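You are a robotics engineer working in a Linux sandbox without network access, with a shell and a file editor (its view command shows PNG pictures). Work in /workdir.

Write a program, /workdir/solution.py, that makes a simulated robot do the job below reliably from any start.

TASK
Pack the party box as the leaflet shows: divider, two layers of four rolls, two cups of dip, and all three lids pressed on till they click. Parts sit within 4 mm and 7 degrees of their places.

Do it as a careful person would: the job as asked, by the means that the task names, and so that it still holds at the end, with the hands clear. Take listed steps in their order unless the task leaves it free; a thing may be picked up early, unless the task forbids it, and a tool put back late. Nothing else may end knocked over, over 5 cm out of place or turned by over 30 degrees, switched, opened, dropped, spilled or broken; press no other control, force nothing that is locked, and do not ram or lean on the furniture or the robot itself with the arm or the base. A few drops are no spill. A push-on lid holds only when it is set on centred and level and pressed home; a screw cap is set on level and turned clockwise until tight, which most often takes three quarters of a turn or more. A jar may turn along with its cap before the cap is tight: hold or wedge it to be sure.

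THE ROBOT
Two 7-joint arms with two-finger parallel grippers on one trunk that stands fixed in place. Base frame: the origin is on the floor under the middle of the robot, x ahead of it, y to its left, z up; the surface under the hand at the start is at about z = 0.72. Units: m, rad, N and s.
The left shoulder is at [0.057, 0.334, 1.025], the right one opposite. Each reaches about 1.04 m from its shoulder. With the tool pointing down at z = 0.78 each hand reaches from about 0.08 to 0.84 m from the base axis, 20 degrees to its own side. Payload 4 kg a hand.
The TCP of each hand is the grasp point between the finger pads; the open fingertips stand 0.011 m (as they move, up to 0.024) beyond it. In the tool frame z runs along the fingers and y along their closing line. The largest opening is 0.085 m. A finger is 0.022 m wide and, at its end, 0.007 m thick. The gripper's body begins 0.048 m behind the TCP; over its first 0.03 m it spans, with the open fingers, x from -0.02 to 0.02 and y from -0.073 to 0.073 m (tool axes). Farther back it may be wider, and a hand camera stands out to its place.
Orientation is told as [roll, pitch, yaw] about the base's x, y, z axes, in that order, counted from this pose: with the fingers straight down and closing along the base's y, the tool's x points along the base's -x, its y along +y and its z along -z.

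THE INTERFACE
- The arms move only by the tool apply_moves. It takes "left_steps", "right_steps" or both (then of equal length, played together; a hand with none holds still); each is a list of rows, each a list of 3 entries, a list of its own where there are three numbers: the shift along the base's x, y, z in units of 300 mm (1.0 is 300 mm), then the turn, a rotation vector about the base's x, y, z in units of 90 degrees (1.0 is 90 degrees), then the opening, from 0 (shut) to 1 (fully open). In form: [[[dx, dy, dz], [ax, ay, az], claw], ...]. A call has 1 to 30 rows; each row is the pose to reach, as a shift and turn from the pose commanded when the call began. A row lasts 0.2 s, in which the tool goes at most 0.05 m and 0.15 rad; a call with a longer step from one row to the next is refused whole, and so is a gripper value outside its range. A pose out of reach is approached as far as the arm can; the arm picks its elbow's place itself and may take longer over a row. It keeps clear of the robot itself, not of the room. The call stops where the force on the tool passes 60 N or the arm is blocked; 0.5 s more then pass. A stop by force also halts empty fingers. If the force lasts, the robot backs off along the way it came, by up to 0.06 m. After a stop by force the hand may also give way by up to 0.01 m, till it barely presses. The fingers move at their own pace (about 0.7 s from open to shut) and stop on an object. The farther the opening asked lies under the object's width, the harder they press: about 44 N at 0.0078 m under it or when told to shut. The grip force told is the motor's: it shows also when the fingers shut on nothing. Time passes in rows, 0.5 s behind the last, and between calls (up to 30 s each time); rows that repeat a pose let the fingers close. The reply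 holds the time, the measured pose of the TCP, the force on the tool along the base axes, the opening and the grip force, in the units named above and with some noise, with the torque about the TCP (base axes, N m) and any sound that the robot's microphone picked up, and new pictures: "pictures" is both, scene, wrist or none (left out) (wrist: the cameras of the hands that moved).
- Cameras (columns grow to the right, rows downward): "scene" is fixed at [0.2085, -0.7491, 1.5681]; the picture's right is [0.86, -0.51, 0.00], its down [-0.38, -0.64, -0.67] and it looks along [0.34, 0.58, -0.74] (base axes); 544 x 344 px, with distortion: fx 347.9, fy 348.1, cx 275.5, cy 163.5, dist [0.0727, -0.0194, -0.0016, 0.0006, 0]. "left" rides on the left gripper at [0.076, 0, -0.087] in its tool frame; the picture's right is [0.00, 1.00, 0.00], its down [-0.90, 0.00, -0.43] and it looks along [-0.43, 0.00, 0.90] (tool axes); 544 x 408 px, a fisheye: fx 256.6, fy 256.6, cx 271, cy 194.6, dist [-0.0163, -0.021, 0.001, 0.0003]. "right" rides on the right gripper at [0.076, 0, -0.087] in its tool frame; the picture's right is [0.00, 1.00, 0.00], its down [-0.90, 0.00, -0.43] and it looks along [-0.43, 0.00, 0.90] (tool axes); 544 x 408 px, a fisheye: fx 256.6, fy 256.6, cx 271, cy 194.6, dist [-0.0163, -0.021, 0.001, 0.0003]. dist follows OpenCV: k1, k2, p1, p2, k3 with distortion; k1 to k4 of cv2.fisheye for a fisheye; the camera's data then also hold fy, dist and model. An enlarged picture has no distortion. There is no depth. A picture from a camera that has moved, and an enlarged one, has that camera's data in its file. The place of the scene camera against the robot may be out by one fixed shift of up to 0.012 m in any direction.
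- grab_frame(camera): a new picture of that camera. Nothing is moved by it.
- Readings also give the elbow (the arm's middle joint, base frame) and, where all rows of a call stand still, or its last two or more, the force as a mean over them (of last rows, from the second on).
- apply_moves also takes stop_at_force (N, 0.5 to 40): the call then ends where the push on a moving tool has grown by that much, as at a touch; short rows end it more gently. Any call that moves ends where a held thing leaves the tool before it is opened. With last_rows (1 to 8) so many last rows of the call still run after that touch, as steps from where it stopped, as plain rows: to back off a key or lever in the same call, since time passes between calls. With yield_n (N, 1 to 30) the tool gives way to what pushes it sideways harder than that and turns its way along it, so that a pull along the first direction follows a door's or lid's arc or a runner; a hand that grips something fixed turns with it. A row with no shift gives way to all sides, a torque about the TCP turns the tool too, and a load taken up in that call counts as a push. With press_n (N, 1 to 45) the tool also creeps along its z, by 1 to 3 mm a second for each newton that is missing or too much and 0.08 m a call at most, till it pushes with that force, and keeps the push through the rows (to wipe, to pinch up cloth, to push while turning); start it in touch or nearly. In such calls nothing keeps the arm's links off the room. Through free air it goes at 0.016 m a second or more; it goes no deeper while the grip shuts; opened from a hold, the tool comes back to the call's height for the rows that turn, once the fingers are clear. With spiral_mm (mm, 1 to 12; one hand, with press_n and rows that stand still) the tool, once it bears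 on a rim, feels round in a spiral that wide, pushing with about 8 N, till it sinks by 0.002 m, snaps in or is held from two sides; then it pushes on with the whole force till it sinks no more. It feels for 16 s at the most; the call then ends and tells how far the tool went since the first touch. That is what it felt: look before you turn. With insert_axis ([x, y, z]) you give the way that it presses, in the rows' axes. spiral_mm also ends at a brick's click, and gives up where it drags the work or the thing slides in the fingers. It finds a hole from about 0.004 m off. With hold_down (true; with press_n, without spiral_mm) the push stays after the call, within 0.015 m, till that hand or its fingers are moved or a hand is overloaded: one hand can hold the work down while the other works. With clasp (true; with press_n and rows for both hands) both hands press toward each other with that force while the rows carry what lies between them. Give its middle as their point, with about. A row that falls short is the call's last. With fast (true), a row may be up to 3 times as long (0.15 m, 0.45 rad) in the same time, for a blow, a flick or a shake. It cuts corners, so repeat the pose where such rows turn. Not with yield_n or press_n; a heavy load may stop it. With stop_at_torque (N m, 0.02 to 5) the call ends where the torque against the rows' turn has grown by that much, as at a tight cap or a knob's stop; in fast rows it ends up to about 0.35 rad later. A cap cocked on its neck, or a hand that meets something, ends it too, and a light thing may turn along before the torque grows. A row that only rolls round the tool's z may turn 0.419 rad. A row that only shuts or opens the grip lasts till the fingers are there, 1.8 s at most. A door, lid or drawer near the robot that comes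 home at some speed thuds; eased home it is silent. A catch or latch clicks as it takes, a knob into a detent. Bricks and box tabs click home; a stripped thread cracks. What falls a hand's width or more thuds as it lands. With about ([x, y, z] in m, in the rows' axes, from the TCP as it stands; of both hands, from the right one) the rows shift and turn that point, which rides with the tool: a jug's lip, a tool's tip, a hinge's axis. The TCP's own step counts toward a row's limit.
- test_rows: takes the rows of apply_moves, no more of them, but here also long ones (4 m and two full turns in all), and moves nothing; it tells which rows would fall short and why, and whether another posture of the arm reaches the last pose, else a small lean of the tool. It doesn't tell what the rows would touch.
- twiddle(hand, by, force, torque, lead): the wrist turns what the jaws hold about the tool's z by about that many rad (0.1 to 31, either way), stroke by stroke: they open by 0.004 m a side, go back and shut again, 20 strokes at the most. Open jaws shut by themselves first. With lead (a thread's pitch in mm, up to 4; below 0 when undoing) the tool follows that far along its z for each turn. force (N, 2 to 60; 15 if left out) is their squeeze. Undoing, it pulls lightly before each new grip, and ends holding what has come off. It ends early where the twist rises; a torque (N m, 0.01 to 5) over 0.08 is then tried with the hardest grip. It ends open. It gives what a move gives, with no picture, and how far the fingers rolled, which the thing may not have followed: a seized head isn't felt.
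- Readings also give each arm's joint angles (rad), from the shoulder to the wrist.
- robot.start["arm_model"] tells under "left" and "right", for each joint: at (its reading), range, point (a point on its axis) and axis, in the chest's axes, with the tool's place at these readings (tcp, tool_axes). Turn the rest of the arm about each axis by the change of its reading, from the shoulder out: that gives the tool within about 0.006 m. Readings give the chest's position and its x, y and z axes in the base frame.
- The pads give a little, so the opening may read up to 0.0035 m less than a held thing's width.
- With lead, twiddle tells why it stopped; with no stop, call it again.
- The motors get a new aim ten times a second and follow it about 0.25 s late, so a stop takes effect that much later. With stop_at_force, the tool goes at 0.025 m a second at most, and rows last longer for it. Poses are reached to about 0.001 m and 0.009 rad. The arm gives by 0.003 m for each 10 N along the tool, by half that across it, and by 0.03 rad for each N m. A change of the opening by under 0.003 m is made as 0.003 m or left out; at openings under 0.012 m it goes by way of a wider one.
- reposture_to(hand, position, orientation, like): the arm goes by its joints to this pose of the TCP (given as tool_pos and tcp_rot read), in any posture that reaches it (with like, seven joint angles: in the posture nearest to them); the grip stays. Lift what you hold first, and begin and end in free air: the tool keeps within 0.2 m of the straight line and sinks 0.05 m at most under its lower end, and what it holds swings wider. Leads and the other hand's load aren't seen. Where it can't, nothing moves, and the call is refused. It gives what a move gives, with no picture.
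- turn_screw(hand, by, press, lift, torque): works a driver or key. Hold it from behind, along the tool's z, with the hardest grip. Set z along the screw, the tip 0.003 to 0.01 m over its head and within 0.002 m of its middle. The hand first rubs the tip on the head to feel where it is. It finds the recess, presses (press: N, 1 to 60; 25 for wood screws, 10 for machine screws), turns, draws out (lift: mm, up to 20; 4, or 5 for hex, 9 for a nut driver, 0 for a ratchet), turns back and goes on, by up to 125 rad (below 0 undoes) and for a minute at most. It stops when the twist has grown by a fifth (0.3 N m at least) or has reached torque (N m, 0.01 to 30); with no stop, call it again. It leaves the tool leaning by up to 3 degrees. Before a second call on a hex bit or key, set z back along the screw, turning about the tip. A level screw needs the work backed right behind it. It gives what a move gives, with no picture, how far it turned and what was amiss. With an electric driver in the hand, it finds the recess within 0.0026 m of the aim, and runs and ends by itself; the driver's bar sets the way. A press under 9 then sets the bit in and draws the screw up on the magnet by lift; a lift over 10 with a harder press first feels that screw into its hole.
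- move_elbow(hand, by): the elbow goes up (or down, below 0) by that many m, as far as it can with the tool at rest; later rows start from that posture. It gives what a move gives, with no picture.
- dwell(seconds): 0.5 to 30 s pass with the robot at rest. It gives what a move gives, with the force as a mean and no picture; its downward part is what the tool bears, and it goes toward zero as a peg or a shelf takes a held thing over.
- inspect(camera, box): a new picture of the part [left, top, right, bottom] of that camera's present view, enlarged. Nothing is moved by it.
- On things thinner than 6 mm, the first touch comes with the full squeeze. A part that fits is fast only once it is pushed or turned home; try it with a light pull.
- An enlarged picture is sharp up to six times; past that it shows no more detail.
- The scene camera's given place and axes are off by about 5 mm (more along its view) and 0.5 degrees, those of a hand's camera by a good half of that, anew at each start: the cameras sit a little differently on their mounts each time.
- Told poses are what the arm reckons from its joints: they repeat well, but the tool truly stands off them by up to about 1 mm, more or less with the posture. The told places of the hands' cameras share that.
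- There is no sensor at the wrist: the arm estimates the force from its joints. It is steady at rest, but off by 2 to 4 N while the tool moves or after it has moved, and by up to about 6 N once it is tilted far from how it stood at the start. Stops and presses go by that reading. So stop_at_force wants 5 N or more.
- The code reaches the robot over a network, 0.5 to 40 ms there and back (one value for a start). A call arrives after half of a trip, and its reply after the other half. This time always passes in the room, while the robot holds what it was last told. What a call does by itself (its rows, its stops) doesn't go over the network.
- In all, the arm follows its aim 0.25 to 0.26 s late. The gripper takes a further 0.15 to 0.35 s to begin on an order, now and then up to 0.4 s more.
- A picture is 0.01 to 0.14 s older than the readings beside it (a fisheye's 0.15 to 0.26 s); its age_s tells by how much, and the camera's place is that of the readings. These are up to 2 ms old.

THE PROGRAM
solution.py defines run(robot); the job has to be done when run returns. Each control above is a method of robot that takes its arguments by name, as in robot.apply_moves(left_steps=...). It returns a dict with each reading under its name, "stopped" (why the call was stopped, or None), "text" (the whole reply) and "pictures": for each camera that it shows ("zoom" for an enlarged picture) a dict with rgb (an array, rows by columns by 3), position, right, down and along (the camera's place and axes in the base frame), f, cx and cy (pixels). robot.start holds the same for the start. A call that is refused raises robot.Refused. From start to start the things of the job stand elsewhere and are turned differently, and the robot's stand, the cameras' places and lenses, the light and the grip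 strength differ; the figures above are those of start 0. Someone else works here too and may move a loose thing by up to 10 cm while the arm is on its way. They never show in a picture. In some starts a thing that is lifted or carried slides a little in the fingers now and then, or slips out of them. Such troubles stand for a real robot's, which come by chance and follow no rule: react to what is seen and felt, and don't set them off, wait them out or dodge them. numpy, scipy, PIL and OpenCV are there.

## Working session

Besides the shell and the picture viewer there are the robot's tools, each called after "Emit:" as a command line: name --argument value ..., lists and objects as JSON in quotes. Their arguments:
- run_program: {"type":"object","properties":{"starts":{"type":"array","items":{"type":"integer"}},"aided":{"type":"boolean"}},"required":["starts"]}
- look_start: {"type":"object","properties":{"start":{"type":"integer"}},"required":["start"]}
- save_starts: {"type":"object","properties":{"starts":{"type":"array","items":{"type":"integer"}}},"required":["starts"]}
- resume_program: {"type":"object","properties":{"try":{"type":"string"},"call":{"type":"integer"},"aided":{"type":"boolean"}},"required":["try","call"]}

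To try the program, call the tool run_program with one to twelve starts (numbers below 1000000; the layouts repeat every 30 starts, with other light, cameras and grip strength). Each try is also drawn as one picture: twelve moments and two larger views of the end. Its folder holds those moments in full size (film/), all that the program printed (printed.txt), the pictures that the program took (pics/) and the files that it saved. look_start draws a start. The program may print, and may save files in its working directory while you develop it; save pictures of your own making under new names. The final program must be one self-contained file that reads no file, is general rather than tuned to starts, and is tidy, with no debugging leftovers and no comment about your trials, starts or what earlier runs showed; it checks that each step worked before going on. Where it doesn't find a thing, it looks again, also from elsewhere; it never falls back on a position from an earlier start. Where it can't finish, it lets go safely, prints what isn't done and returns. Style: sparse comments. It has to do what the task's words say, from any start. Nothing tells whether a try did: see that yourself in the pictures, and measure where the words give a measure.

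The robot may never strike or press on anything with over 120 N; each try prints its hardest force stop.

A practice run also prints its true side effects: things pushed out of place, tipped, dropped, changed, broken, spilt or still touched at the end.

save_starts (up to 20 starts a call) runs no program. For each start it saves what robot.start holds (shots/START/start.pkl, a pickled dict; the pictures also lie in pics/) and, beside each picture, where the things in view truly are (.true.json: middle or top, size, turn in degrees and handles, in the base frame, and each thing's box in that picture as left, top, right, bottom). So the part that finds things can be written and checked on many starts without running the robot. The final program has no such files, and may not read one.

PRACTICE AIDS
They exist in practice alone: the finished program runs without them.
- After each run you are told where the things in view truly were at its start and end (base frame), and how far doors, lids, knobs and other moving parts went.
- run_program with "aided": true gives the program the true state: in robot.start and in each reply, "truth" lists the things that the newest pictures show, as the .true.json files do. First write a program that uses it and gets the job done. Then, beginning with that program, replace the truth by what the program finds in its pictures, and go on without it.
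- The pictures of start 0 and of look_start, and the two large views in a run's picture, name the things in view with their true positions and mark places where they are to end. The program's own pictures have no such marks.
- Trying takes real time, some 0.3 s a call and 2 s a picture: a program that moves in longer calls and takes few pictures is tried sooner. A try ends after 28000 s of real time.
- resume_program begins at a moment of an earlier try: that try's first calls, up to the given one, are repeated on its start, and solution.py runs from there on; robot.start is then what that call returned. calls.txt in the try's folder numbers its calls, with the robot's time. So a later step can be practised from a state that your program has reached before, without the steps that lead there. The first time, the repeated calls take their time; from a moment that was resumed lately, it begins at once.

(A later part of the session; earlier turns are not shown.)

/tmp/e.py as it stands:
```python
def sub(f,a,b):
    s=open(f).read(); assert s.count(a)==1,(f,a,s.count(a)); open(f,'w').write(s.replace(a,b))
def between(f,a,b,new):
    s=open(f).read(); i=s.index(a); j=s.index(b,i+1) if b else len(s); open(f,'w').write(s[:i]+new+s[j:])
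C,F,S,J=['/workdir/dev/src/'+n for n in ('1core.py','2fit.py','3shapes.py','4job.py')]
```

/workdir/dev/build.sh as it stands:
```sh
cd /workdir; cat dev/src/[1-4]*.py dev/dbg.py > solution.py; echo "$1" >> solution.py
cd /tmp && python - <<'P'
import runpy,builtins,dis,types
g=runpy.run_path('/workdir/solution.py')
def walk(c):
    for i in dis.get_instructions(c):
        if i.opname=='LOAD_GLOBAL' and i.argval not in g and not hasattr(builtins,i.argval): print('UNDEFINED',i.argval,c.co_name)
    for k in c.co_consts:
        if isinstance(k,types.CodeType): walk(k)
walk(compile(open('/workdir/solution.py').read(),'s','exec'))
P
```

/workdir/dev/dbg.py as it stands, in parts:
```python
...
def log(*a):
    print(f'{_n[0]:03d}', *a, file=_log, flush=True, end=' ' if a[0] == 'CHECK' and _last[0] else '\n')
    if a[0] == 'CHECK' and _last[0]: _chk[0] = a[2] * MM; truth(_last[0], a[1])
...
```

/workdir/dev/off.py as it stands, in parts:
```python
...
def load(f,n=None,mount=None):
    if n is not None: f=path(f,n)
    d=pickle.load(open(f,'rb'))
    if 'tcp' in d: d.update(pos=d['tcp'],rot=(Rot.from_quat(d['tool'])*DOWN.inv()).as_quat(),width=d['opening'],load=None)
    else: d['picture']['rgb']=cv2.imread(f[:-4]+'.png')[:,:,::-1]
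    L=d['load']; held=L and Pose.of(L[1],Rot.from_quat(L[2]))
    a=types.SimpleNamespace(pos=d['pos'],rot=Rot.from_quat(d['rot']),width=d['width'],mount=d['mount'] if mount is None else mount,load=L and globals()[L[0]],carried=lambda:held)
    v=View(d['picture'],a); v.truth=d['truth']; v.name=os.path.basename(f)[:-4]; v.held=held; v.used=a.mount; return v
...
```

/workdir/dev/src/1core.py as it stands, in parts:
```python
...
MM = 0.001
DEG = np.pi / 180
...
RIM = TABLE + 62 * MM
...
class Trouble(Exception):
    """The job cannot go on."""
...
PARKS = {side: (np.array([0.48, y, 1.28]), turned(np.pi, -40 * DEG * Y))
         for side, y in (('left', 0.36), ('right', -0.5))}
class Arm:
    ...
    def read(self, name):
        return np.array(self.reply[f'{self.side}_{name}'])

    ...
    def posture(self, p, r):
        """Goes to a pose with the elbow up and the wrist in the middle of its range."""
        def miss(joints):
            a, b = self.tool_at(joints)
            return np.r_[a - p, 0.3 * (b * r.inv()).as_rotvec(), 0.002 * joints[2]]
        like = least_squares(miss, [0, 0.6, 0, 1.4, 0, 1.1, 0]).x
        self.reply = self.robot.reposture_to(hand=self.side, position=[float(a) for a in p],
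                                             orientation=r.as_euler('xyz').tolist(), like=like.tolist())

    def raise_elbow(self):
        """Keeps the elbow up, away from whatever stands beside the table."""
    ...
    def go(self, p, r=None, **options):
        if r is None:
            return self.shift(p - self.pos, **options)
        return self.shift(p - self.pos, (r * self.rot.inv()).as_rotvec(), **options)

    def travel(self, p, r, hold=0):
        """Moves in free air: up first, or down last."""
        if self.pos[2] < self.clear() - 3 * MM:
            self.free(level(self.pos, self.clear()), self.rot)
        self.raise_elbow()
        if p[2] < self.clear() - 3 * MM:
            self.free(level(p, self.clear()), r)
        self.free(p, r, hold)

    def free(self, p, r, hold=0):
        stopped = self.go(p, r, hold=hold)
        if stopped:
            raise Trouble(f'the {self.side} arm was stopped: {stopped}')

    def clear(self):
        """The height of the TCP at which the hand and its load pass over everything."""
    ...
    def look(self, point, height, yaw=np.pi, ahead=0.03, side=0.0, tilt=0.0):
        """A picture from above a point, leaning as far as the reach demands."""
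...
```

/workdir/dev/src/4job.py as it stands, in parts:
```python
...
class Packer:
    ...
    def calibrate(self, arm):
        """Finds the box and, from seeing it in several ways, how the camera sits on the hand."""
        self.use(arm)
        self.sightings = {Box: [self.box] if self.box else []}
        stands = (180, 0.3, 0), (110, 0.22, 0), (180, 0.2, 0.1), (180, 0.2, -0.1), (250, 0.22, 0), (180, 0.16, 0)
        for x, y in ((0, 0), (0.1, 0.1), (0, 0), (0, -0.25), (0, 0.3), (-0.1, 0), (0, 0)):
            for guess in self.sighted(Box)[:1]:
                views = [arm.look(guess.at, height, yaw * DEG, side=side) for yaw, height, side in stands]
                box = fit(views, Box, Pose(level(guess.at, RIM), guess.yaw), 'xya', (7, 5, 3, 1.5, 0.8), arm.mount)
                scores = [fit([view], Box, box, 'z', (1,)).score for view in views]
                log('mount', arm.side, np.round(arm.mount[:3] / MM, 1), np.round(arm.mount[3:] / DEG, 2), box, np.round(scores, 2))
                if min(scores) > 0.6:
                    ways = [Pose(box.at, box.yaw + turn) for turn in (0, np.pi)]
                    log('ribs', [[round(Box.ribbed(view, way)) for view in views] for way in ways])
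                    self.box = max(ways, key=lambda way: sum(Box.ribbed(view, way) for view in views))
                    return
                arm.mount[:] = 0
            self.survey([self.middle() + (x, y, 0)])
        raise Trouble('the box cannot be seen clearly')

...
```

View /workdir/pics/m.png

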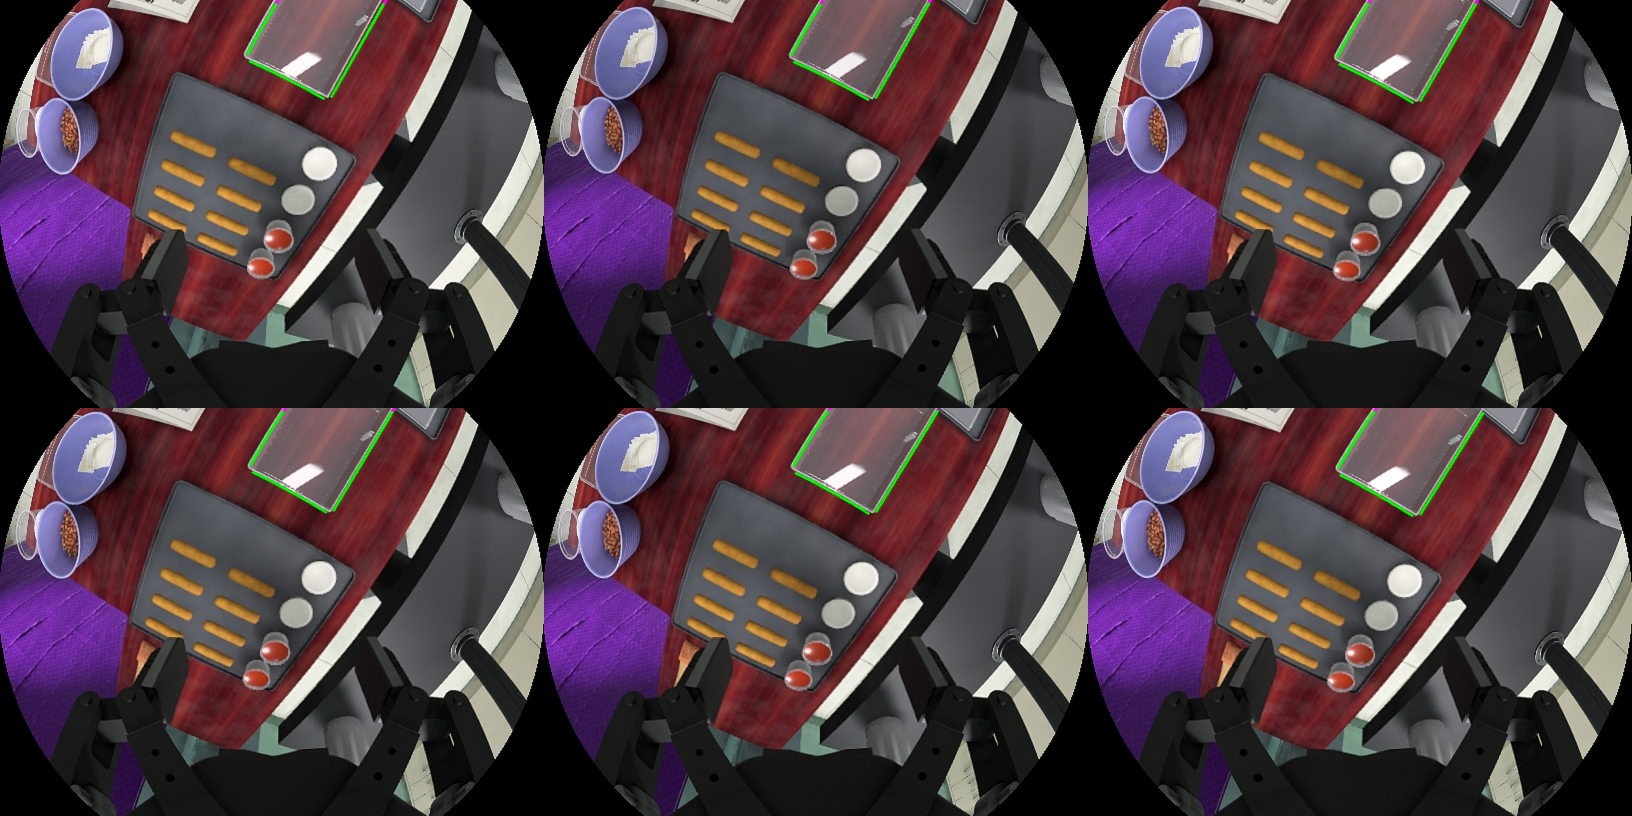

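```bash
cd /workdir; cat dev/dbg.py | head -60; cat > /tmp/hook.py <<'E'
def run(robot):
    p=Packer(robot); right,left=p.arms
    print(robot.start['left_joint angles'], robot.start['left_tool_pos'], robot.start['left_elbow'], robot.start['chest position'], left.shoulder)
    print(np.round(left.model['range'],2).tolist())
    o=robot.reposture_to
    def rp(**k):
        print('like',np.round(k['like'],2)); return o(**k)
    robot.reposture_to=rp
    left.posture(*PARKS['left'])
    print(left.reply['text'][:150]); print(left.read('joint angles'), left.read('elbow'))
    left.raise_elbow(); print(left.reply['text'][:250]);print(left.read('joint angles'), left.read('elbow'))
    left.look(np.array([0.43,-0.15,RIM]),0.3); print(left.reply['text'][:450]);print(left.read('joint angles'), left.read('elbow'))
E
bash dev/build.sh "$(cat /tmp/hook.py)"
```

```text
import pickle, sys
np.set_printoptions(suppress=True, linewidth=200)
Pose.__repr__ = lambda p: f'[{p.at[0]*1e3:.1f} {p.at[1]*1e3:.1f} {p.at[2]*1e3:.1f} a{p.yaw/DEG:.1f}' + (f' l{p.lean[0]/DEG:.1f},{p.lean[1]/DEG:.1f}' if p.tilt else '') + f' s{p.score:.2f}]'
_n, _last, _chk = [0], [None], [None]
_log = open('log.txt', 'w')
def log(*a):
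    print(f'{_n[0]:03d}', *a, file=_log, flush=True, end=' ' if a[0] == 'CHECK' and _last[0] else '\n')
    if a[0] == 'CHECK' and _last[0]: _chk[0] = a[2] * MM; truth(_last[0], a[1])
def truth(t, name):
    b = [x for x in t if x['name'] == 'party box']
    if not b: return print(file=_log)
    box = Pose(level(b[0]['centre'], RIM), (b[0]['yaw'] + 180) * DEG); out = []
    for x in t:
        c = box.local(np.array(x['centre']))
        if (name in x['name']) and (name != 'roll' or apart(c, _chk[0]) < 0.016) and abs(c[0]) < 0.11 and abs(c[1]) < 0.07: out.append(f"({c[0]*1e3:.0f} {c[1]*1e3:.0f} {c[2]*1e3:.0f} a{wrap(x['yaw']*DEG-box.yaw, np.pi/2)/DEG:.0f} t{x['tilt']})")
    print('true', *out, file=_log, flush=True)
def keep(view, arm, tag):
    _n[0] += 1; name = f'{_n[0]:03d}{tag}_{sys._getframe(2).f_code.co_name if sys._getframe(2).f_code.co_name != "look" else sys._getframe(3).f_code.co_name}'
    pic = dict(view.picture); ok, png = cv2.imencode('.png', pic.pop('rgb')[:, :, ::-1]); open(name + '.png', 'wb').write(png.tobytes())
    pickle.dump(dict(picture=pic, pos=arm.pos, rot=arm.rot.as_quat(), width=arm.width, mount=arm.mount.copy(), truth=_last[0],
                     load=arm.load and (arm.load.__name__, arm.carried().at, arm.carried().rot.as_quat())), open(name + '.pkl', 'wb'))
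def _view(self):
    o = self.robot.grab_frame(camera=self.side); v = View(o['pictures'][self.side], self); _last[0] = o.get('truth'); keep(v, self, self.side[0]); return v
Arm.view = _view
_zoom = Arm.zoom
def _z(self, wide, points):
    v = _zoom(self, wide, points); keep(v, self, self.side[0] + 'z'); return v
Arm.zoom = _z
SKIP = ()
def skip(name): return any(name.startswith(s) for s in SKIP)
```

Emit:
run_program --starts '[84]' --aided true

```text
start 84: the program ran to its end; ended at 8 s after 4 calls; force stops 0; side effects: none; picture: runs/057_start84/film.png
truly, at the start (base frame, m): party box middle [0.43, -0.15, 0.751], turned -90.0 degrees; divider middle [0.355, -0.537, 0.751], turned -90.0 degrees; fluted liner middle [0.518, -0.345, 0.737], turned -90.0 degrees; fried party roll middle [0.517, 0.275, 0.734], turned 0.0 degrees; fried party roll middle [0.517, 0.22, 0.734], turned 0.0 degrees; fried party roll middle [0.517, 0.165, 0.734], turned 0.0 degrees; fried party roll middle [0.517, 0.11, 0.734], turned 0.0 degrees; fluted liner middle [0.518, -0.495, 0.737], turned -90.0 degrees; fried party roll middle [0.41, 0.275, 0.734], turned 0.0 degrees; fried party roll middle [0.41, 0.22, 0.734], turned 0.0 degrees; fried party roll middle [0.41, 0.165, 0.734], turned 0.0 degrees; fried party roll middle [0.41, 0.11, 0.734], turned 0.0 degrees; dip cup middle [0.318, 0.269, 0.742], turned -90.0 degrees; dip cup middle [0.318, 0.196, 0.742], turned -90.0 degrees; cup lid middle [0.318, 0.123, 0.728], turned -90.0 degrees; cup lid middle [0.318, 0.05, 0.728], turned -90.0 degrees
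truly, at the end (base frame, m): party box middle [0.43, -0.15, 0.751], turned -90.0 degrees; divider middle [0.355, -0.537, 0.751], turned -90.0 degrees; fluted liner middle [0.518, -0.345, 0.737], turned -90.0 degrees; fried party roll middle [0.517, 0.275, 0.734], turned 0.0 degrees; fried party roll middle [0.517, 0.22, 0.734], turned 0.0 degrees; fried party roll middle [0.517, 0.165, 0.734], turned 0.0 degrees; fried party roll middle [0.517, 0.11, 0.734], turned 0.0 degrees; fluted liner middle [0.518, -0.495, 0.737], turned -90.0 degrees; fried party roll middle [0.41, 0.275, 0.734], turned 0.0 degrees; fried party roll middle [0.41, 0.22, 0.734], turned 0.0 degrees; fried party roll middle [0.41, 0.165, 0.734], turned 0.0 degrees; fried party roll middle [0.41, 0.11, 0.734], turned 0.0 degrees; dip cup middle [0.318, 0.269, 0.742], turned -90.0 degrees; dip cup middle [0.318, 0.196, 0.742], turned -90.0 degrees; cup lid middle [0.318, 0.123, 0.728], turned -90.0 degrees; cup lid middle [0.318, 0.05, 0.728], turned -90.0 degrees
[2.197, -0.778, 1.293, 1.614, 0.754, 1.731, 2.283] [0.4378, 0.3226, 1.0743] [0.2391, 0.5601, 1.3291] [0.0001, 0.0, 1.0248] [0.0645 0.3268 1.0248]
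[[-3.05, 3.05], [-2.2, 2.2], [-3.05, 3.05], [0.03, 2.53], [-3.05, 3.05], [-2.04, 2.04], [-3.05, 3.05]]
like [-0.14 -0.19 -0.    1.51 -0.1   1.13  0.15]
clock: 1.8
left_tool_pos: [0.4333, 0.3306, 1.098]
left_tcp_rot: [-0.061, -0.044, 0.176]
left_wrist_force: [1.1, -0.5, -0.6]
left_torque: [0.12, 0.16, 
[ 2.077 -0.738  1.229  1.607  0.703  1.695  2.178] [0.2039 0.569  1.3401]
clock: 4.1
left_tool_pos: [0.433, 0.3315, 1.0974]
left_tcp_rot: [-0.061, -0.042, 0.176]
left_wrist_force: [0.1, 0.5, 0.3]
left_torque: [-0.07, 0.11, -0.07]
left_gripper_width: 0.0852
left_gripper_force: 0.1
left_joint angles: [2.037, -0.199, 1.929, 1
[ 2.037 -0.199  1.929  1.609  0.141  1.405  2.85 ] [0.1069 0.3931 1.4381]
clock: 7.9
left_tool_pos: [0.4031, 0.0301, 1.0341]
left_tcp_rot: [-0.042, 0.023, 2.031]
left_wrist_force: [-0.6, 0.7, 0.0]
left_torque: [-0.08, 0.05, 0.03]
left_gripper_width: 0.0852
left_gripper_force: 0.1
left_joint angles: [3.058, -0.785, 1.578, 1.511, 0.831, 1.6, -0.33]
left_elbow: [0.353, 0.3429, 1.3271]
left hand out of reach, approached as far as the arm can: row 14 (row 14: joint 1 at its end (1 is at the shoulder); short by 0.006 m and 0
[ 3.058 -0.785  1.578  1.511  0.831  1.6   -0.33 ] [0.353  0.3429 1.3271]
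```

```bash
cd /workdir; cat > /tmp/hook.py <<'E'
def run(robot):
    p=Packer(robot); right,left=p.arms
    print(robot.start['right_joint angles'], robot.start['right_tool_pos'], robot.start['right_elbow'])
    for i in range(2):
        left.posture(*PARKS['left'])
        print(left.reply['stopped'], '|', left.reply['text'].split('chest axes')[-1][-500:] if i==0 else ''); print(left.read('joint angles'), left.read('elbow'), left.pos)
E
bash dev/build.sh "$(cat /tmp/hook.py)"; ls shots | tr '\n' ' '; python - <<'E'
import pickle,glob,numpy as np
for f in sorted(glob.glob('/workdir/shots/*/start.pkl'),key=lambda f:int(f.split('/')[-2])):
    s=pickle.load(open(f,'rb'))
    l,r=np.array(s['left_joint angles']),np.array(s['right_joint angles'])
    print(f.split('/')[-2],np.round(l,1),np.round(r,1),np.round(s['left_tool_pos'],2),np.round(s['right_tool_pos'],2))
E
```

```text
0 1 10 100 101 102 103 104 105 106 107 108 109 11 110 111 112 113 114 115 116 117 118 119 12 120 121 122 123 124 125 126 127 128 129 13 130 131 132 133 134 135 136 137 138 139 14 15 16 17 18 19 2 20 21 22 23 24 25 26 27 28 29 3 4 5 6 7 8 9 0 [-0.6  0.8 -1.5  1.5  0.8  1.6  2.3] [ 0.4  0.4 -0.3  1.4  0.1  1.4  2.5] [0.48 0.26 1.04] [ 0.45 -0.08  1.05]
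1 [-0.   0.3 -0.6  1.5  0.2  1.4  2.5] [-0.8  0.7 -1.5  1.6  0.7  1.5  2.4] [0.43 0.15 1.07] [ 0.46 -0.29  1.03]
2 [ 0.7  0.6  1.2  1.6 -0.6  1.3 -2.5] [ 0.1  0.6 -0.6  1.3  0.3  1.3  2.4] [0.5  0.37 0.99] [ 0.53 -0.11  0.98]
3 [ 0.3  0.8  1.   1.3 -0.6  1.4 -2.5] [ 0.8  0.3 -0.   1.5  0.   1.3  2.4] [0.59 0.44 0.97] [ 0.38 -0.02  1.02]
4 [-0.5  0.4 -1.   1.4  0.4  1.5  2.6] [-0.4  0.6 -1.1  1.4  0.5  1.5  2.5] [0.48 0.26 1.08] [ 0.49 -0.23  1.05]
5 [-0.3  0.5 -0.8  1.6  0.4  1.2  2.6] [-0.3  0.7 -0.9  1.4  0.5  1.3  2.5] [0.5  0.22 0.97] [ 0.55 -0.24  0.98]
6 [-0.1  0.5 -0.6  1.3  0.3  1.4  2.6] [-0.3  0.5 -0.9  1.4  0.4  1.5  2.5] [0.51 0.19 1.05] [ 0.5  -0.21  1.05]
7 [ 0.5  0.4  0.9  1.6 -0.3  1.3 -2.6] [ 0.8  0.4 -0.   1.6  0.   1.2  2.4] [0.47 0.41 1.01] [ 0.38 -0.02  0.99]
8 [-0.3  0.5 -0.9  1.5  0.4  1.4  2.5] [-0.1  0.3 -0.8  1.5  0.2  1.4  2.5] [0.5  0.21 1.02] [ 0.43 -0.15  1.06]
9 [-0.3  0.5 -0.7  1.6  0.3  1.2  2.6] [-0.2  0.3 -0.8  1.5  0.2  1.4  2.5] [0.49 0.22 0.98] [ 0.43 -0.17  1.06]
10 [-0.7  0.5 -1.2  1.5  0.4  1.4  2.6] [ 0.   0.4 -0.7  1.4  0.2  1.4  2.4] [0.46 0.28 1.05] [ 0.44 -0.12  1.07]
11 [-0.5  0.5 -1.   1.5  0.4  1.4  2.6] [-0.2  0.5 -0.8  1.4  0.4  1.4  2.5] [0.48 0.26 1.04] [ 0.51 -0.19  1.03]
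12 [-0.6  0.5 -0.9  1.4  0.4  1.4  2.8] [ 0.2  0.4 -0.6  1.4  0.2  1.4  2.4] [0.5  0.33 1.05] [ 0.45 -0.1   1.05]
13 [-0.2  0.3 -0.4  1.6  0.1  1.3  2.9] [ 0.1  0.6 -0.5  1.3  0.3  1.3  2.5] [0.46 0.28 1.03] [ 0.53 -0.12  0.97]
14 [-0.3  0.4 -0.7  1.5  0.2  1.3  2.7] [-0.1  0.5 -0.7  1.4  0.4  1.4  2.5] [0.48 0.25 1.04] [ 0.52 -0.17  1.01]
15 [-0.3  0.3 -0.9  1.5  0.3  1.4  2.5] [-0.5  0.6 -1.   1.6  0.5  1.3  2.5] [0.43 0.17 1.07] [ 0.51 -0.27  0.97]
16 [-0.6  0.6 -1.2  1.6  0.5  1.3  2.5] [-0.1  0.6 -0.7  1.4  0.4  1.3  2.5] [0.48 0.26 1.  ] [ 0.52 -0.16  1.  ]
17 [ 2.3 -0.8  1.4  1.5  0.8  1.8  2.3] [ 0.1  0.6 -0.6  1.2  0.3  1.4  2.5] [0.48 0.32 1.08] [ 0.53 -0.1   1.02]
18 [-0.6  0.7 -1.1  1.5  0.6  1.4  2.5] [ 0.   0.4 -0.7  1.4  0.2  1.4  2.4] [0.52 0.3  0.99] [ 0.44 -0.13  1.07]
19 [-0.6  0.5 -1.1  1.5  0.4  1.4  2.6] [ 0.1  0.6 -0.6  1.3  0.3  1.4  2.5] [0.47 0.28 1.06] [ 0.53 -0.11  1.  ]
20 [-0.2  0.5 -0.7  1.5  0.3  1.3  2.6] [-0.5  0.5 -1.2  1.4  0.5  1.5  2.5] [0.5  0.21 1.  ] [ 0.49 -0.24  1.07]
21 [-0.5  0.6 -1.   1.5  0.5  1.3  2.5] [-0.1  0.3 -0.7  1.5  0.2  1.4  2.5] [0.51 0.27 0.98] [ 0.44 -0.15  1.07]
22 [-0.1  0.4 -0.8  1.5  0.3  1.4  2.4] [-0.2  0.3 -0.8  1.5  0.2  1.4  2.5] [0.44 0.14 1.05] [ 0.43 -0.17  1.06]
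23 [-0.2  0.6 -0.9  1.5  0.5  1.3  2.4] [-0.2  0.6 -0.8  1.5  0.4  1.3  2.5] [0.51 0.17 0.98] [ 0.51 -0.18  0.99]
24 [-0.8  0.6 -1.5  1.6  0.6  1.5  2.4] [ 0.7  0.3 -0.1  1.5  0.   1.3  2.4] [0.45 0.3  1.04] [ 0.37 -0.04  1.04]
25 [-0.8  0.5 -1.3  1.6  0.5  1.5  2.6] [ 0.6  0.3 -0.2  1.6  0.   1.3  2.4] [0.45 0.3  1.06] [ 0.37 -0.04  1.03]
26 [-0.1  0.5 -0.7  1.4  0.3  1.3  2.6] [-0.4  0.7 -1.   1.3  0.6  1.4  2.5] [0.51 0.19 1.  ] [ 0.57 -0.27  0.98]
27 [-0.   0.6  0.7  1.3 -0.4  1.4 -2.4] [ 0.8  0.3 -0.   1.4  0.   1.4  2.3] [0.54 0.54 1.  ] [ 0.38 -0.    1.07]
28 [ 0.6  0.5  1.   1.4 -0.5  1.4 -2.7] [-0.   0.3 -0.7  1.5  0.2  1.4  2.5] [0.53 0.33 1.02] [ 0.44 -0.14  1.05]
29 [ 0.2  0.3 -0.4  1.4  0.1  1.5  2.5] [-0.6  0.6 -1.3  1.4  0.6  1.5  2.4] [0.45 0.12 1.08] [ 0.48 -0.25  1.06]
100 [ 0.   0.2 -0.4  1.6  0.1  1.4  2.7] [-0.1  0.6 -0.7  1.4  0.4  1.4  2.5] [0.42 0.19 1.07] [ 0.52 -0.16  1.01]
101 [-0.5  0.5 -1.1  1.4  0.4  1.5  2.6] [ 0.1  0.6 -0.6  1.3  0.3  1.3  2.5] [0.5  0.29 1.07] [ 0.53 -0.11  0.99]
102 [-0.3  0.4 -0.8  1.5  0.3  1.3  2.6] [-0.   0.6 -0.7  1.3  0.4  1.3  2.5] [0.49 0.24 1.03] [ 0.52 -0.14  1.  ]
103 [ 0.5  0.4  1.   1.5 -0.4  1.4 -2.7] [ 0.1  0.4 -0.6  1.4  0.2  1.4  2.4] [0.5  0.38 1.03] [ 0.45 -0.1   1.05]
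104 [-0.3  0.4 -0.7  1.5  0.3  1.3  2.7] [-0.4  0.5 -0.9  1.6  0.4  1.3  2.6] [0.49 0.24 1.03] [ 0.48 -0.25  1.02]
105 [-0.   0.3 -0.6  1.5  0.1  1.4  2.6] [-0.4  0.6 -1.1  1.5  0.5  1.4  2.5] [0.43 0.17 1.07] [ 0.49 -0.23  1.02]
106 [-0.5  0.7 -1.3  1.5  0.7  1.4  2.3] [-0.2  0.5 -0.9  1.3  0.4  1.5  2.5] [0.49 0.24 1.01] [ 0.51 -0.19  1.05]
107 [-0.4  0.6 -0.8  1.4  0.5  1.3  2.7] [ 0.2  0.4 -0.5  1.4  0.2  1.5  2.5] [0.56 0.31 0.98] [ 0.45 -0.11  1.08]
108 [-0.7  0.5 -1.2  1.6  0.4  1.4  2.6] [-0.3  0.5 -0.9  1.4  0.4  1.4  2.5] [0.46 0.29 1.04] [ 0.5  -0.2   1.03]
109 [ 0.6  0.6  0.9  1.5 -0.5  1.3 -2.8] [ 0.1  0.6 -0.6  1.3  0.3  1.3  2.5] [0.55 0.31 0.97] [ 0.53 -0.12  0.98]
110 [-0.1  0.5 -0.7  1.4  0.3  1.4  2.6] [-0.3  0.6 -1.   1.5  0.5  1.3  2.4] [0.51 0.19 1.03] [ 0.5  -0.21  1.  ]
111 [-0.2  0.4 -0.7  1.5  0.3  1.4  2.7] [ 0.1  0.4 -0.6  1.4  0.2  1.4  2.4] [0.49 0.23 1.04] [ 0.45 -0.12  1.06]
112 [-0.3  0.5 -0.8  1.5  0.3  1.3  2.6] [-0.5  0.5 -1.   1.6  0.4  1.3  2.6] [0.49 0.23 1.02] [ 0.48 -0.26  1.01]
113 [ 0.2  0.3 -0.4  1.4  0.1  1.4  2.5] [-0.3  0.5 -0.9  1.6  0.4  1.2  2.5] [0.44 0.14 1.07] [ 0.5  -0.22  0.97]
114 [-0.7  0.7 -1.3  1.5  0.7  1.4  2.6] [ 0.2  0.6 -0.5  1.2  0.3  1.4  2.5] [0.52 0.35 1.  ] [ 0.53 -0.1   1.01]
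115 [ 0.6  0.4  1.2  1.6 -0.4  1.3 -2.6] [ 0.5  0.5 -0.2  1.4  0.1  1.3  2.4] [0.48 0.38 1.02] [ 0.46 -0.03  0.99]
116 [ 0.2  0.4 -0.4  1.4  0.2  1.4  2.5] [-0.4  0.5 -0.9  1.6  0.4  1.3  2.6] [0.45 0.1  1.06] [ 0.48 -0.25  1.  ]
117 [ 0.3  0.3  0.6  1.6 -0.2  1.3 -2.8] [ 0.4  0.5 -0.3  1.4  0.2  1.2  2.4] [0.47 0.4  1.05] [ 0.46 -0.05  0.98]
118 [-0.5  0.6 -1.2  1.6  0.6  1.3  2.4] [ 0.2  0.4 -0.5  1.4  0.2  1.4  2.5] [0.49 0.24 0.99] [ 0.44 -0.12  1.07]
119 [-0.2  0.6 -0.8  1.4  0.4  1.3  2.5] [-0.7  0.7 -1.3  1.5  0.7  1.4  2.6] [0.51 0.19 1.01] [ 0.52 -0.35  0.99]
120 [ 2.1 -0.6  1.5  1.7  0.6  1.5  2.5] [ 0.   0.6 -0.7  1.3  0.4  1.4  2.5] [0.43 0.33 1.06] [ 0.53 -0.13  1.02]
121 [ 0.3  0.4 -0.4  1.4  0.1  1.4  2.5] [-0.9  0.6 -1.6  1.6  0.6  1.6  2.4] [0.45 0.09 1.06] [ 0.44 -0.31  1.06]
122 [ 2.3 -0.8  1.4  1.6  0.8  1.7  2.2] [ 0.3  0.4 -0.3  1.3  0.1  1.5  2.5] [0.46 0.29 1.07] [ 0.45 -0.08  1.08]
123 [ 0.2  0.5  0.6  1.4 -0.3  1.3 -2.8] [ 0.6  0.3 -0.1  1.4  0.   1.4  2.4] [0.56 0.38 0.99] [ 0.37 -0.04  1.08]
124 [ 0.7  0.6  1.1  1.5 -0.6  1.4 -2.7] [-0.   0.5 -0.7  1.3  0.3  1.4  2.5] [0.54 0.32 0.99] [ 0.52 -0.15  1.03]
125 [-0.1  0.4 -0.5  1.5  0.2  1.3  2.8] [-0.4  0.6 -1.1  1.5  0.5  1.4  2.4] [0.49 0.23 1.03] [ 0.49 -0.23  1.03]
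126 [-0.1  0.5 -0.7  1.4  0.3  1.4  2.6] [-0.2  0.3 -0.8  1.5  0.2  1.4  2.5] [0.51 0.19 1.04] [ 0.43 -0.17  1.07]
127 [ 0.2  0.3  0.6  1.6 -0.2  1.4 -2.7] [ 0.3  0.4 -0.4  1.4  0.2  1.4  2.4] [0.46 0.43 1.05] [ 0.45 -0.09  1.05]
128 [-0.3  0.4 -0.8  1.4  0.3  1.4  2.6] [-0.6  0.7 -1.3  1.5  0.6  1.5  2.4] [0.5  0.22 1.06] [ 0.48 -0.25  1.03]
129 [-2.2 -0.8 -1.3  1.6 -0.8  1.8 -2.3] [ 0.   0.6 -0.7  1.3  0.3  1.4  2.5] [0.45 0.3  1.05] [ 0.52 -0.14  1.03]
130 [-0.7  0.5 -1.3  1.6  0.5  1.4  2.6] [-0.1  0.6 -0.7  1.4  0.4  1.3  2.5] [0.45 0.3  1.05] [ 0.52 -0.16  1.  ]
131 [ 0.4  0.4  0.7  1.5 -0.2  1.4 -2.9] [ 0.2  0.4 -0.4  1.4  0.2  1.5  2.5] [0.51 0.34 1.04] [ 0.45 -0.1   1.07]
132 [-0.9  0.5 -1.4  1.6  0.5  1.5  2.6] [ 0.1  0.4 -0.6  1.5  0.2  1.4  2.4] [0.44 0.32 1.06] [ 0.44 -0.13  1.04]
133 [ 0.5  0.5  0.9  1.5 -0.4  1.3 -2.7] [ 0.2  0.4 -0.4  1.4  0.1  1.5  2.5] [0.52 0.35 0.99] [ 0.45 -0.11  1.07]
134 [-0.4  0.6 -0.8  1.4  0.5  1.3  2.7] [-0.3  0.5 -0.9  1.4  0.4  1.5  2.6] [0.56 0.29 0.97] [ 0.5  -0.22  1.06]
135 [-0.   0.5 -0.7  1.3  0.3  1.4  2.5] [-0.3  0.6 -0.9  1.4  0.4  1.4  2.5] [0.52 0.16 1.03] [ 0.51 -0.2   1.02]
136 [-0.7  0.4 -1.2  1.5  0.4  1.5  2.6] [-0.3  0.5 -0.9  1.4  0.4  1.4  2.5] [0.46 0.29 1.08] [ 0.5  -0.21  1.02]
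137 [-0.7  0.6 -1.3  1.5  0.6  1.4  2.6] [ 0.6  0.3 -0.2  1.5  0.   1.3  2.4] [0.48 0.31 1.03] [ 0.37 -0.05  1.05]
138 [-0.2  0.4 -0.5  1.5  0.2  1.3  2.8] [ 0.3  0.4 -0.4  1.4  0.2  1.4  2.5] [0.48 0.25 1.03] [ 0.45 -0.1   1.05]
139 [-0.4  0.3 -0.6  1.6  0.1  1.3  2.9] [ 0.1  0.4 -0.7  1.4  0.2  1.4  2.4] [0.45 0.31 1.03] [ 0.44 -0.12  1.06]
```

Emit:
run_program --starts '[84]' --aided true

```text
start 84: the program ran to its end; ended at 3 s after 2 calls; force stops 0; side effects: none; picture: runs/058_start84/film.png
truly, at the start (base frame, m): party box middle [0.43, -0.15, 0.751], turned -90.0 degrees; divider middle [0.355, -0.537, 0.751], turned -90.0 degrees; fluted liner middle [0.518, -0.345, 0.737], turned -90.0 degrees; fried party roll middle [0.517, 0.275, 0.734], turned 0.0 degrees; fried party roll middle [0.517, 0.22, 0.734], turned 0.0 degrees; fried party roll middle [0.517, 0.165, 0.734], turned 0.0 degrees; fried party roll middle [0.517, 0.11, 0.734], turned 0.0 degrees; fluted liner middle [0.518, -0.495, 0.737], turned -90.0 degrees; fried party roll middle [0.41, 0.275, 0.734], turned 0.0 degrees; fried party roll middle [0.41, 0.22, 0.734], turned 0.0 degrees; fried party roll middle [0.41, 0.165, 0.734], turned 0.0 degrees; fried party roll middle [0.41, 0.11, 0.734], turned 0.0 degrees; dip cup middle [0.318, 0.269, 0.742], turned -90.0 degrees; dip cup middle [0.318, 0.196, 0.742], turned -90.0 degrees; cup lid middle [0.318, 0.123, 0.728], turned -90.0 degrees; cup lid middle [0.318, 0.05, 0.728], turned -90.0 degrees
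truly, at the end (base frame, m): party box middle [0.43, -0.15, 0.751], turned -90.0 degrees; divider middle [0.355, -0.537, 0.751], turned -90.0 degrees; fluted liner middle [0.518, -0.345, 0.737], turned -90.0 degrees; fried party roll middle [0.517, 0.275, 0.734], turned 0.0 degrees; fried party roll middle [0.517, 0.22, 0.734], turned 0.0 degrees; fried party roll middle [0.517, 0.165, 0.734], turned 0.0 degrees; fried party roll middle [0.517, 0.11, 0.734], turned 0.0 degrees; fluted liner middle [0.518, -0.495, 0.737], turned -90.0 degrees; fried party roll middle [0.41, 0.275, 0.734], turned 0.0 degrees; fried party roll middle [0.41, 0.22, 0.734], turned 0.0 degrees; fried party roll middle [0.41, 0.165, 0.734], turned 0.0 degrees; fried party roll middle [0.41, 0.11, 0.734], turned 0.0 degrees; dip cup middle [0.318, 0.269, 0.742], turned -90.0 degrees; dip cup middle [0.318, 0.196, 0.742], turned -90.0 degrees; cup lid middle [0.318, 0.123, 0.728], turned -90.0 degrees; cup lid middle [0.318, 0.05, 0.728], turned -90.0 degrees
[0.131, 0.592, -0.569, 1.199, 0.307, 1.435, 2.478] [0.5327, -0.1091, 1.0263] [0.2909, -0.306, 1.3762]
stopped (left hand): the arm was blocked (upper arm on something outside); the commanded pose is now the measured one | : [[1.0, 0.0001, 0.0], [-0.0001, 1.0, 0.0003], [0.0, -0.0003, 1.0]]
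stops so far: 1
stopped (left hand): the arm was blocked (upper arm on something outside); the commanded pose is now the measured one
[ 2.072 -0.735  1.227  1.606  0.7    1.693  2.168] [0.2019 0.569  1.3411] [0.433  0.3306 1.0994]
stopped (left hand): the arm was blocked; the commanded pose is now the measured one | 
[ 2.042 -0.719  1.204  1.609  0.686  1.682  2.136] [0.1921 0.5692 1.3451] [0.43   0.33   1.1066]
```

```bash
cd /workdir; cat > /tmp/a.py <<'E'
exec(open('/tmp/e.py').read())
sub(C,"""        self.reply = self.robot.reposture_to(hand=self.side, position=[float(a) for a in p],
                                             orientation=r.as_euler('xyz').tolist(), like=like.tolist())
""","""        self.raise_elbow()
        log('posture', self.side, self.read('joint angles'), self.read('elbow'))
        self.reply = self.robot.reposture_to(hand=self.side, position=[float(a) for a in p],
                                             orientation=r.as_euler('xyz').tolist(), like=like.tolist())
        log('posture', self.side, self.read('joint angles'), self.read('elbow'), np.round(like, 2), self.reply['stopped'])
        self.unhindered()

    def unhindered(self):
        if self.reply['stopped']:
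            raise Trouble(f'the {self.side} arm was {self.reply["stopped"]}')
""")
sub(C,"""        stopped = self.go(p, r, hold=hold)
        if stopped:
            raise Trouble(f'the {self.side} arm was stopped: {stopped}')
""","""        self.go(p, r, hold=hold)
        self.unhindered()
        log('SHORT', self.side, np.round((p - self.pos) / MM), round((r * self.rot.inv()).magnitude() / DEG), self.reply['text'][-200:]) if np.linalg.norm(p - self.pos) > 6 * MM or (r * self.rot.inv()).magnitude() > 3 * DEG else None
""")
sub(J,"""                if min(scores) > 0.6:
""","""                if min(scores) > 0.6 and (np.abs(arm.mount) < np.repeat((15 * MM, 1.5 * DEG), 3)).all():
""")
E
python /tmp/a.py; grep -h mount runs/05*/log.txt | python -c "
import sys,re,numpy as np
a=[]
for l in sys.stdin:
    g=re.findall(r'\[([^\]]*)\]',l); a.append(np.r_[np.fromstring(g[0],sep=' '),np.fromstring(g[1],sep=' ')])
a=np.abs(a); print(len(a),np.sort(a,0)[-3:])"; bash dev/build.sh "SKIP=('div','liner','roll','cup','box lid')"
```

```text
116 [[ 4.5   5.8  10.6   0.49  0.54  0.73]
 [ 8.3  21.3  10.7   0.51  0.67  0.85]
 [13.5  22.7  11.2   2.86  3.07  0.94]]
```

Emit:
run_program --starts '[84,129,122,114]' --aided true

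```text
start 84: the program ran to its end; ended at 98 s after 52 calls; force stops 0; side effects: none; picture: runs/059_start84/film.png
truly, at the start (base frame, m): party box middle [0.43, -0.15, 0.751], turned -90.0 degrees; divider middle [0.355, -0.537, 0.751], turned -90.0 degrees; fluted liner middle [0.518, -0.345, 0.737], turned -90.0 degrees; fried party roll middle [0.517, 0.275, 0.734], turned 0.0 degrees; fried party roll middle [0.517, 0.22, 0.734], turned 0.0 degrees; fried party roll middle [0.517, 0.165, 0.734], turned 0.0 degrees; fried party roll middle [0.517, 0.11, 0.734], turned 0.0 degrees; fluted liner middle [0.518, -0.495, 0.737], turned -90.0 degrees; fried party roll middle [0.41, 0.275, 0.734], turned 0.0 degrees; fried party roll middle [0.41, 0.22, 0.734], turned 0.0 degrees; fried party roll middle [0.41, 0.165, 0.734], turned 0.0 degrees; fried party roll middle [0.41, 0.11, 0.734], turned 0.0 degrees; dip cup middle [0.318, 0.269, 0.742], turned -90.0 degrees; dip cup middle [0.318, 0.196, 0.742], turned -90.0 degrees; cup lid middle [0.318, 0.123, 0.728], turned -90.0 degrees; cup lid middle [0.318, 0.05, 0.728], turned -90.0 degrees
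truly, at the end (base frame, m): party box middle [0.522, -0.137, 0.751], turned -90.0 degrees; divider middle [0.355, -0.537, 0.751], turned -90.0 degrees; fluted liner middle [0.518, -0.345, 0.737], turned -90.0 degrees; fried party roll middle [0.517, 0.275, 0.734], turned 0.0 degrees; fried party roll middle [0.517, 0.22, 0.734], turned 0.0 degrees; fried party roll middle [0.517, 0.165, 0.734], turned 0.0 degrees; fried party roll middle [0.517, 0.11, 0.734], turned 0.0 degrees; fluted liner middle [0.518, -0.495, 0.737], turned -90.0 degrees; fried party roll middle [0.41, 0.275, 0.734], turned 0.0 degrees; fried party roll middle [0.41, 0.22, 0.734], turned 0.0 degrees; fried party roll middle [0.41, 0.165, 0.734], turned 0.0 degrees; fried party roll middle [0.41, 0.11, 0.734], turned 0.0 degrees; dip cup middle [0.318, 0.269, 0.742], turned -90.0 degrees; dip cup middle [0.318, 0.196, 0.742], turned -90.0 degrees; cup lid middle [0.318, 0.123, 0.728], turned -90.0 degrees; cup lid middle [0.318, 0.05, 0.728], turned -90.0 degrees
The box is packed and all three lids clicked.

start 129: the program ran to its end; ended at 80 s after 38 calls; force stops 0; side effects: none; picture: runs/059_start129/film.png
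truly, at the start (base frame, m): party box middle [0.522, -0.188, 0.751], turned -87.0 degrees; divider middle [0.455, -0.587, 0.751], turned -90.0 degrees; fluted liner middle [0.618, -0.395, 0.737], turned -90.0 degrees; fried party roll middle [0.603, 0.234, 0.734], turned 0.0 degrees; fried party roll middle [0.603, 0.179, 0.734], turned 0.0 degrees; fried party roll middle [0.603, 0.124, 0.734], turned 0.0 degrees; fried party roll middle [0.603, 0.069, 0.734], turned 0.0 degrees; fluted liner middle [0.618, -0.545, 0.737], turned -90.0 degrees; fried party roll middle [0.496, 0.234, 0.734], turned 0.0 degrees; fried party roll middle [0.496, 0.179, 0.734], turned 0.0 degrees; fried party roll middle [0.496, 0.124, 0.734], turned 0.0 degrees; fried party roll middle [0.496, 0.069, 0.734], turned 0.0 degrees; dip cup middle [0.404, 0.227, 0.742], turned -90.0 degrees; dip cup middle [0.404, 0.154, 0.742], turned -90.0 degrees; cup lid middle [0.404, 0.081, 0.728], turned -90.0 degrees; cup lid middle [0.405, 0.008, 0.728], turned -90.0 degrees
truly, at the end (base frame, m): party box middle [0.522, -0.188, 0.751], turned -87.0 degrees; divider middle [0.455, -0.587, 0.751], turned -90.0 degrees; fluted liner middle [0.618, -0.395, 0.737], turned -90.0 degrees; fried party roll middle [0.603, 0.234, 0.734], turned 0.0 degrees; fried party roll middle [0.603, 0.179, 0.734], turned 0.0 degrees; fried party roll middle [0.603, 0.124, 0.734], turned 0.0 degrees; fried party roll middle [0.603, 0.069, 0.734], turned 0.0 degrees; fluted liner middle [0.618, -0.545, 0.737], turned -90.0 degrees; fried party roll middle [0.496, 0.234, 0.734], turned 0.0 degrees; fried party roll middle [0.496, 0.179, 0.734], turned 0.0 degrees; fried party roll middle [0.496, 0.124, 0.734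], turned 0.0 degrees; fried party roll middle [0.496, 0.069, 0.734], turned 0.0 degrees; dip cup middle [0.404, 0.227, 0.742], turned -90.0 degrees; dip cup middle [0.404, 0.154, 0.742], turned -90.0 degrees; cup lid middle [0.404, 0.081, 0.728], turned -90.0 degrees; cup lid middle [0.405, 0.008, 0.728], turned -90.0 degrees
The box is packed and all three lids clicked.

start 122: the program ran to its end; ended at 75 s after 37 calls; force stops 0; side effects: none; picture: runs/059_start122/film.png
truly, at the start (base frame, m): party box middle [0.435, -0.13, 0.751], turned -90.0 degrees; divider middle [0.355, -0.537, 0.751], turned -90.0 degrees; fluted liner middle [0.518, -0.345, 0.737], turned -90.0 degrees; fried party roll middle [0.519, 0.276, 0.734], turned -1.0 degrees; fried party roll middle [0.518, 0.221, 0.734], turned -1.0 degrees; fried party roll middle [0.517, 0.166, 0.734], turned -1.0 degrees; fried party roll middle [0.515, 0.111, 0.734], turned -1.0 degrees; fluted liner middle [0.518, -0.495, 0.737], turned -90.0 degrees; fried party roll middle [0.412, 0.279, 0.734], turned -1.0 degrees; fried party roll middle [0.411, 0.224, 0.734], turned -1.0 degrees; fried party roll middle [0.41, 0.169, 0.734], turned -1.0 degrees; fried party roll middle [0.408, 0.114, 0.734], turned -1.0 degrees; dip cup middle [0.32, 0.275, 0.742], turned -91.0 degrees; dip cup middle [0.318, 0.202, 0.742], turned -91.0 degrees; cup lid middle [0.317, 0.129, 0.728], turned -91.0 degrees; cup lid middle [0.315, 0.056, 0.728], turned -91.0 degrees
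truly, at the end (base frame, m): party box middle [0.435, -0.13, 0.751], turned -90.0 degrees; divider middle [0.355, -0.537, 0.751], turned -90.0 degrees; fluted liner middle [0.518, -0.345, 0.737], turned -90.0 degrees; fried party roll middle [0.519, 0.276, 0.734], turned -1.0 degrees; fried party roll middle [0.518, 0.221, 0.734], turned -1.0 degrees; fried party roll middle [0.517, 0.166, 0.734], turned -1.0 degrees; fried party roll middle [0.515, 0.111, 0.734], turned -1.0 degrees; fluted liner middle [0.518, -0.495, 0.737], turned -90.0 degrees; fried party roll middle [0.412, 0.279, 0.734], turned -1.0 degrees; fried party roll middle [0.411, 0.224, 0.734], turned -1.0 degrees; fried party roll middle [0.41, 0.169, 0.734], turned -1.0 degrees; fried party roll middle [0.408, 0.114, 0.734], turned -1.0 degrees; dip cup middle [0.32, 0.275, 0.742], turned -91.0 degrees; dip cup middle [0.318, 0.202, 0.742], turned -91.0 degrees; cup lid middle [0.317, 0.129, 0.728], turned -91.0 degrees; cup lid middle [0.315, 0.056, 0.728], turned -91.0 degrees
The box is packed and all three lids clicked.

start 114: the program ran to its end; ended at 77 s after 38 calls; force stops 0; side effects: none; picture: runs/059_start114/film.png
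truly, at the start (base frame, m): party box middle [0.43, -0.15, 0.751], turned -90.0 degrees; divider middle [0.355, -0.537, 0.751], turned -90.0 degrees; fluted liner middle [0.518, -0.345, 0.737], turned -90.0 degrees; fried party roll middle [0.517, 0.275, 0.734], turned 0.0 degrees; fried party roll middle [0.517, 0.22, 0.734], turned 0.0 degrees; fried party roll middle [0.517, 0.165, 0.734], turned 0.0 degrees; fried party roll middle [0.517, 0.11, 0.734], turned 0.0 degrees; fluted liner middle [0.518, -0.495, 0.737], turned -90.0 degrees; fried party roll middle [0.41, 0.275, 0.734], turned 0.0 degrees; fried party roll middle [0.41, 0.22, 0.734], turned 0.0 degrees; fried party roll middle [0.41, 0.165, 0.734], turned 0.0 degrees; fried party roll middle [0.41, 0.11, 0.734], turned 0.0 degrees; dip cup middle [0.318, 0.269, 0.742], turned -90.0 degrees; dip cup middle [0.318, 0.196, 0.742], turned -90.0 degrees; cup lid middle [0.318, 0.123, 0.728], turned -90.0 degrees; cup lid middle [0.318, 0.05, 0.728], turned -90.0 degrees
truly, at the end (base frame, m): party box middle [0.43, -0.15, 0.751], turned -90.0 degrees; divider middle [0.355, -0.537, 0.751], turned -90.0 degrees; fluted liner middle [0.518, -0.345, 0.737], turned -90.0 degrees; fried party roll middle [0.517, 0.275, 0.734], turned 0.0 degrees; fried party roll middle [0.517, 0.22, 0.734], turned 0.0 degrees; fried party roll middle [0.517, 0.165, 0.734], turned 0.0 degrees; fried party roll middle [0.517, 0.11, 0.734], turned 0.0 degrees; fluted liner middle [0.518, -0.495, 0.737], turned -90.0 degrees; fried party roll middle [0.41, 0.275, 0.734], turned 0.0 degrees; fried party roll middle [0.41, 0.22, 0.734], turned 0.0 degrees; fried party roll middle [0.41, 0.165, 0.734], turned 0.0 degrees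; fried party roll middle [0.41, 0.11, 0.734], turned 0.0 degrees; dip cup middle [0.318, 0.269, 0.742], turned -90.0 degrees; dip cup middle [0.318, 0.196, 0.742], turned -90.0 degrees; cup lid middle [0.318, 0.123, 0.728], turned -90.0 degrees; cup lid middle [0.318, 0.05, 0.728], turned -90.0 degrees
The box is packed and all three lids clicked.
```

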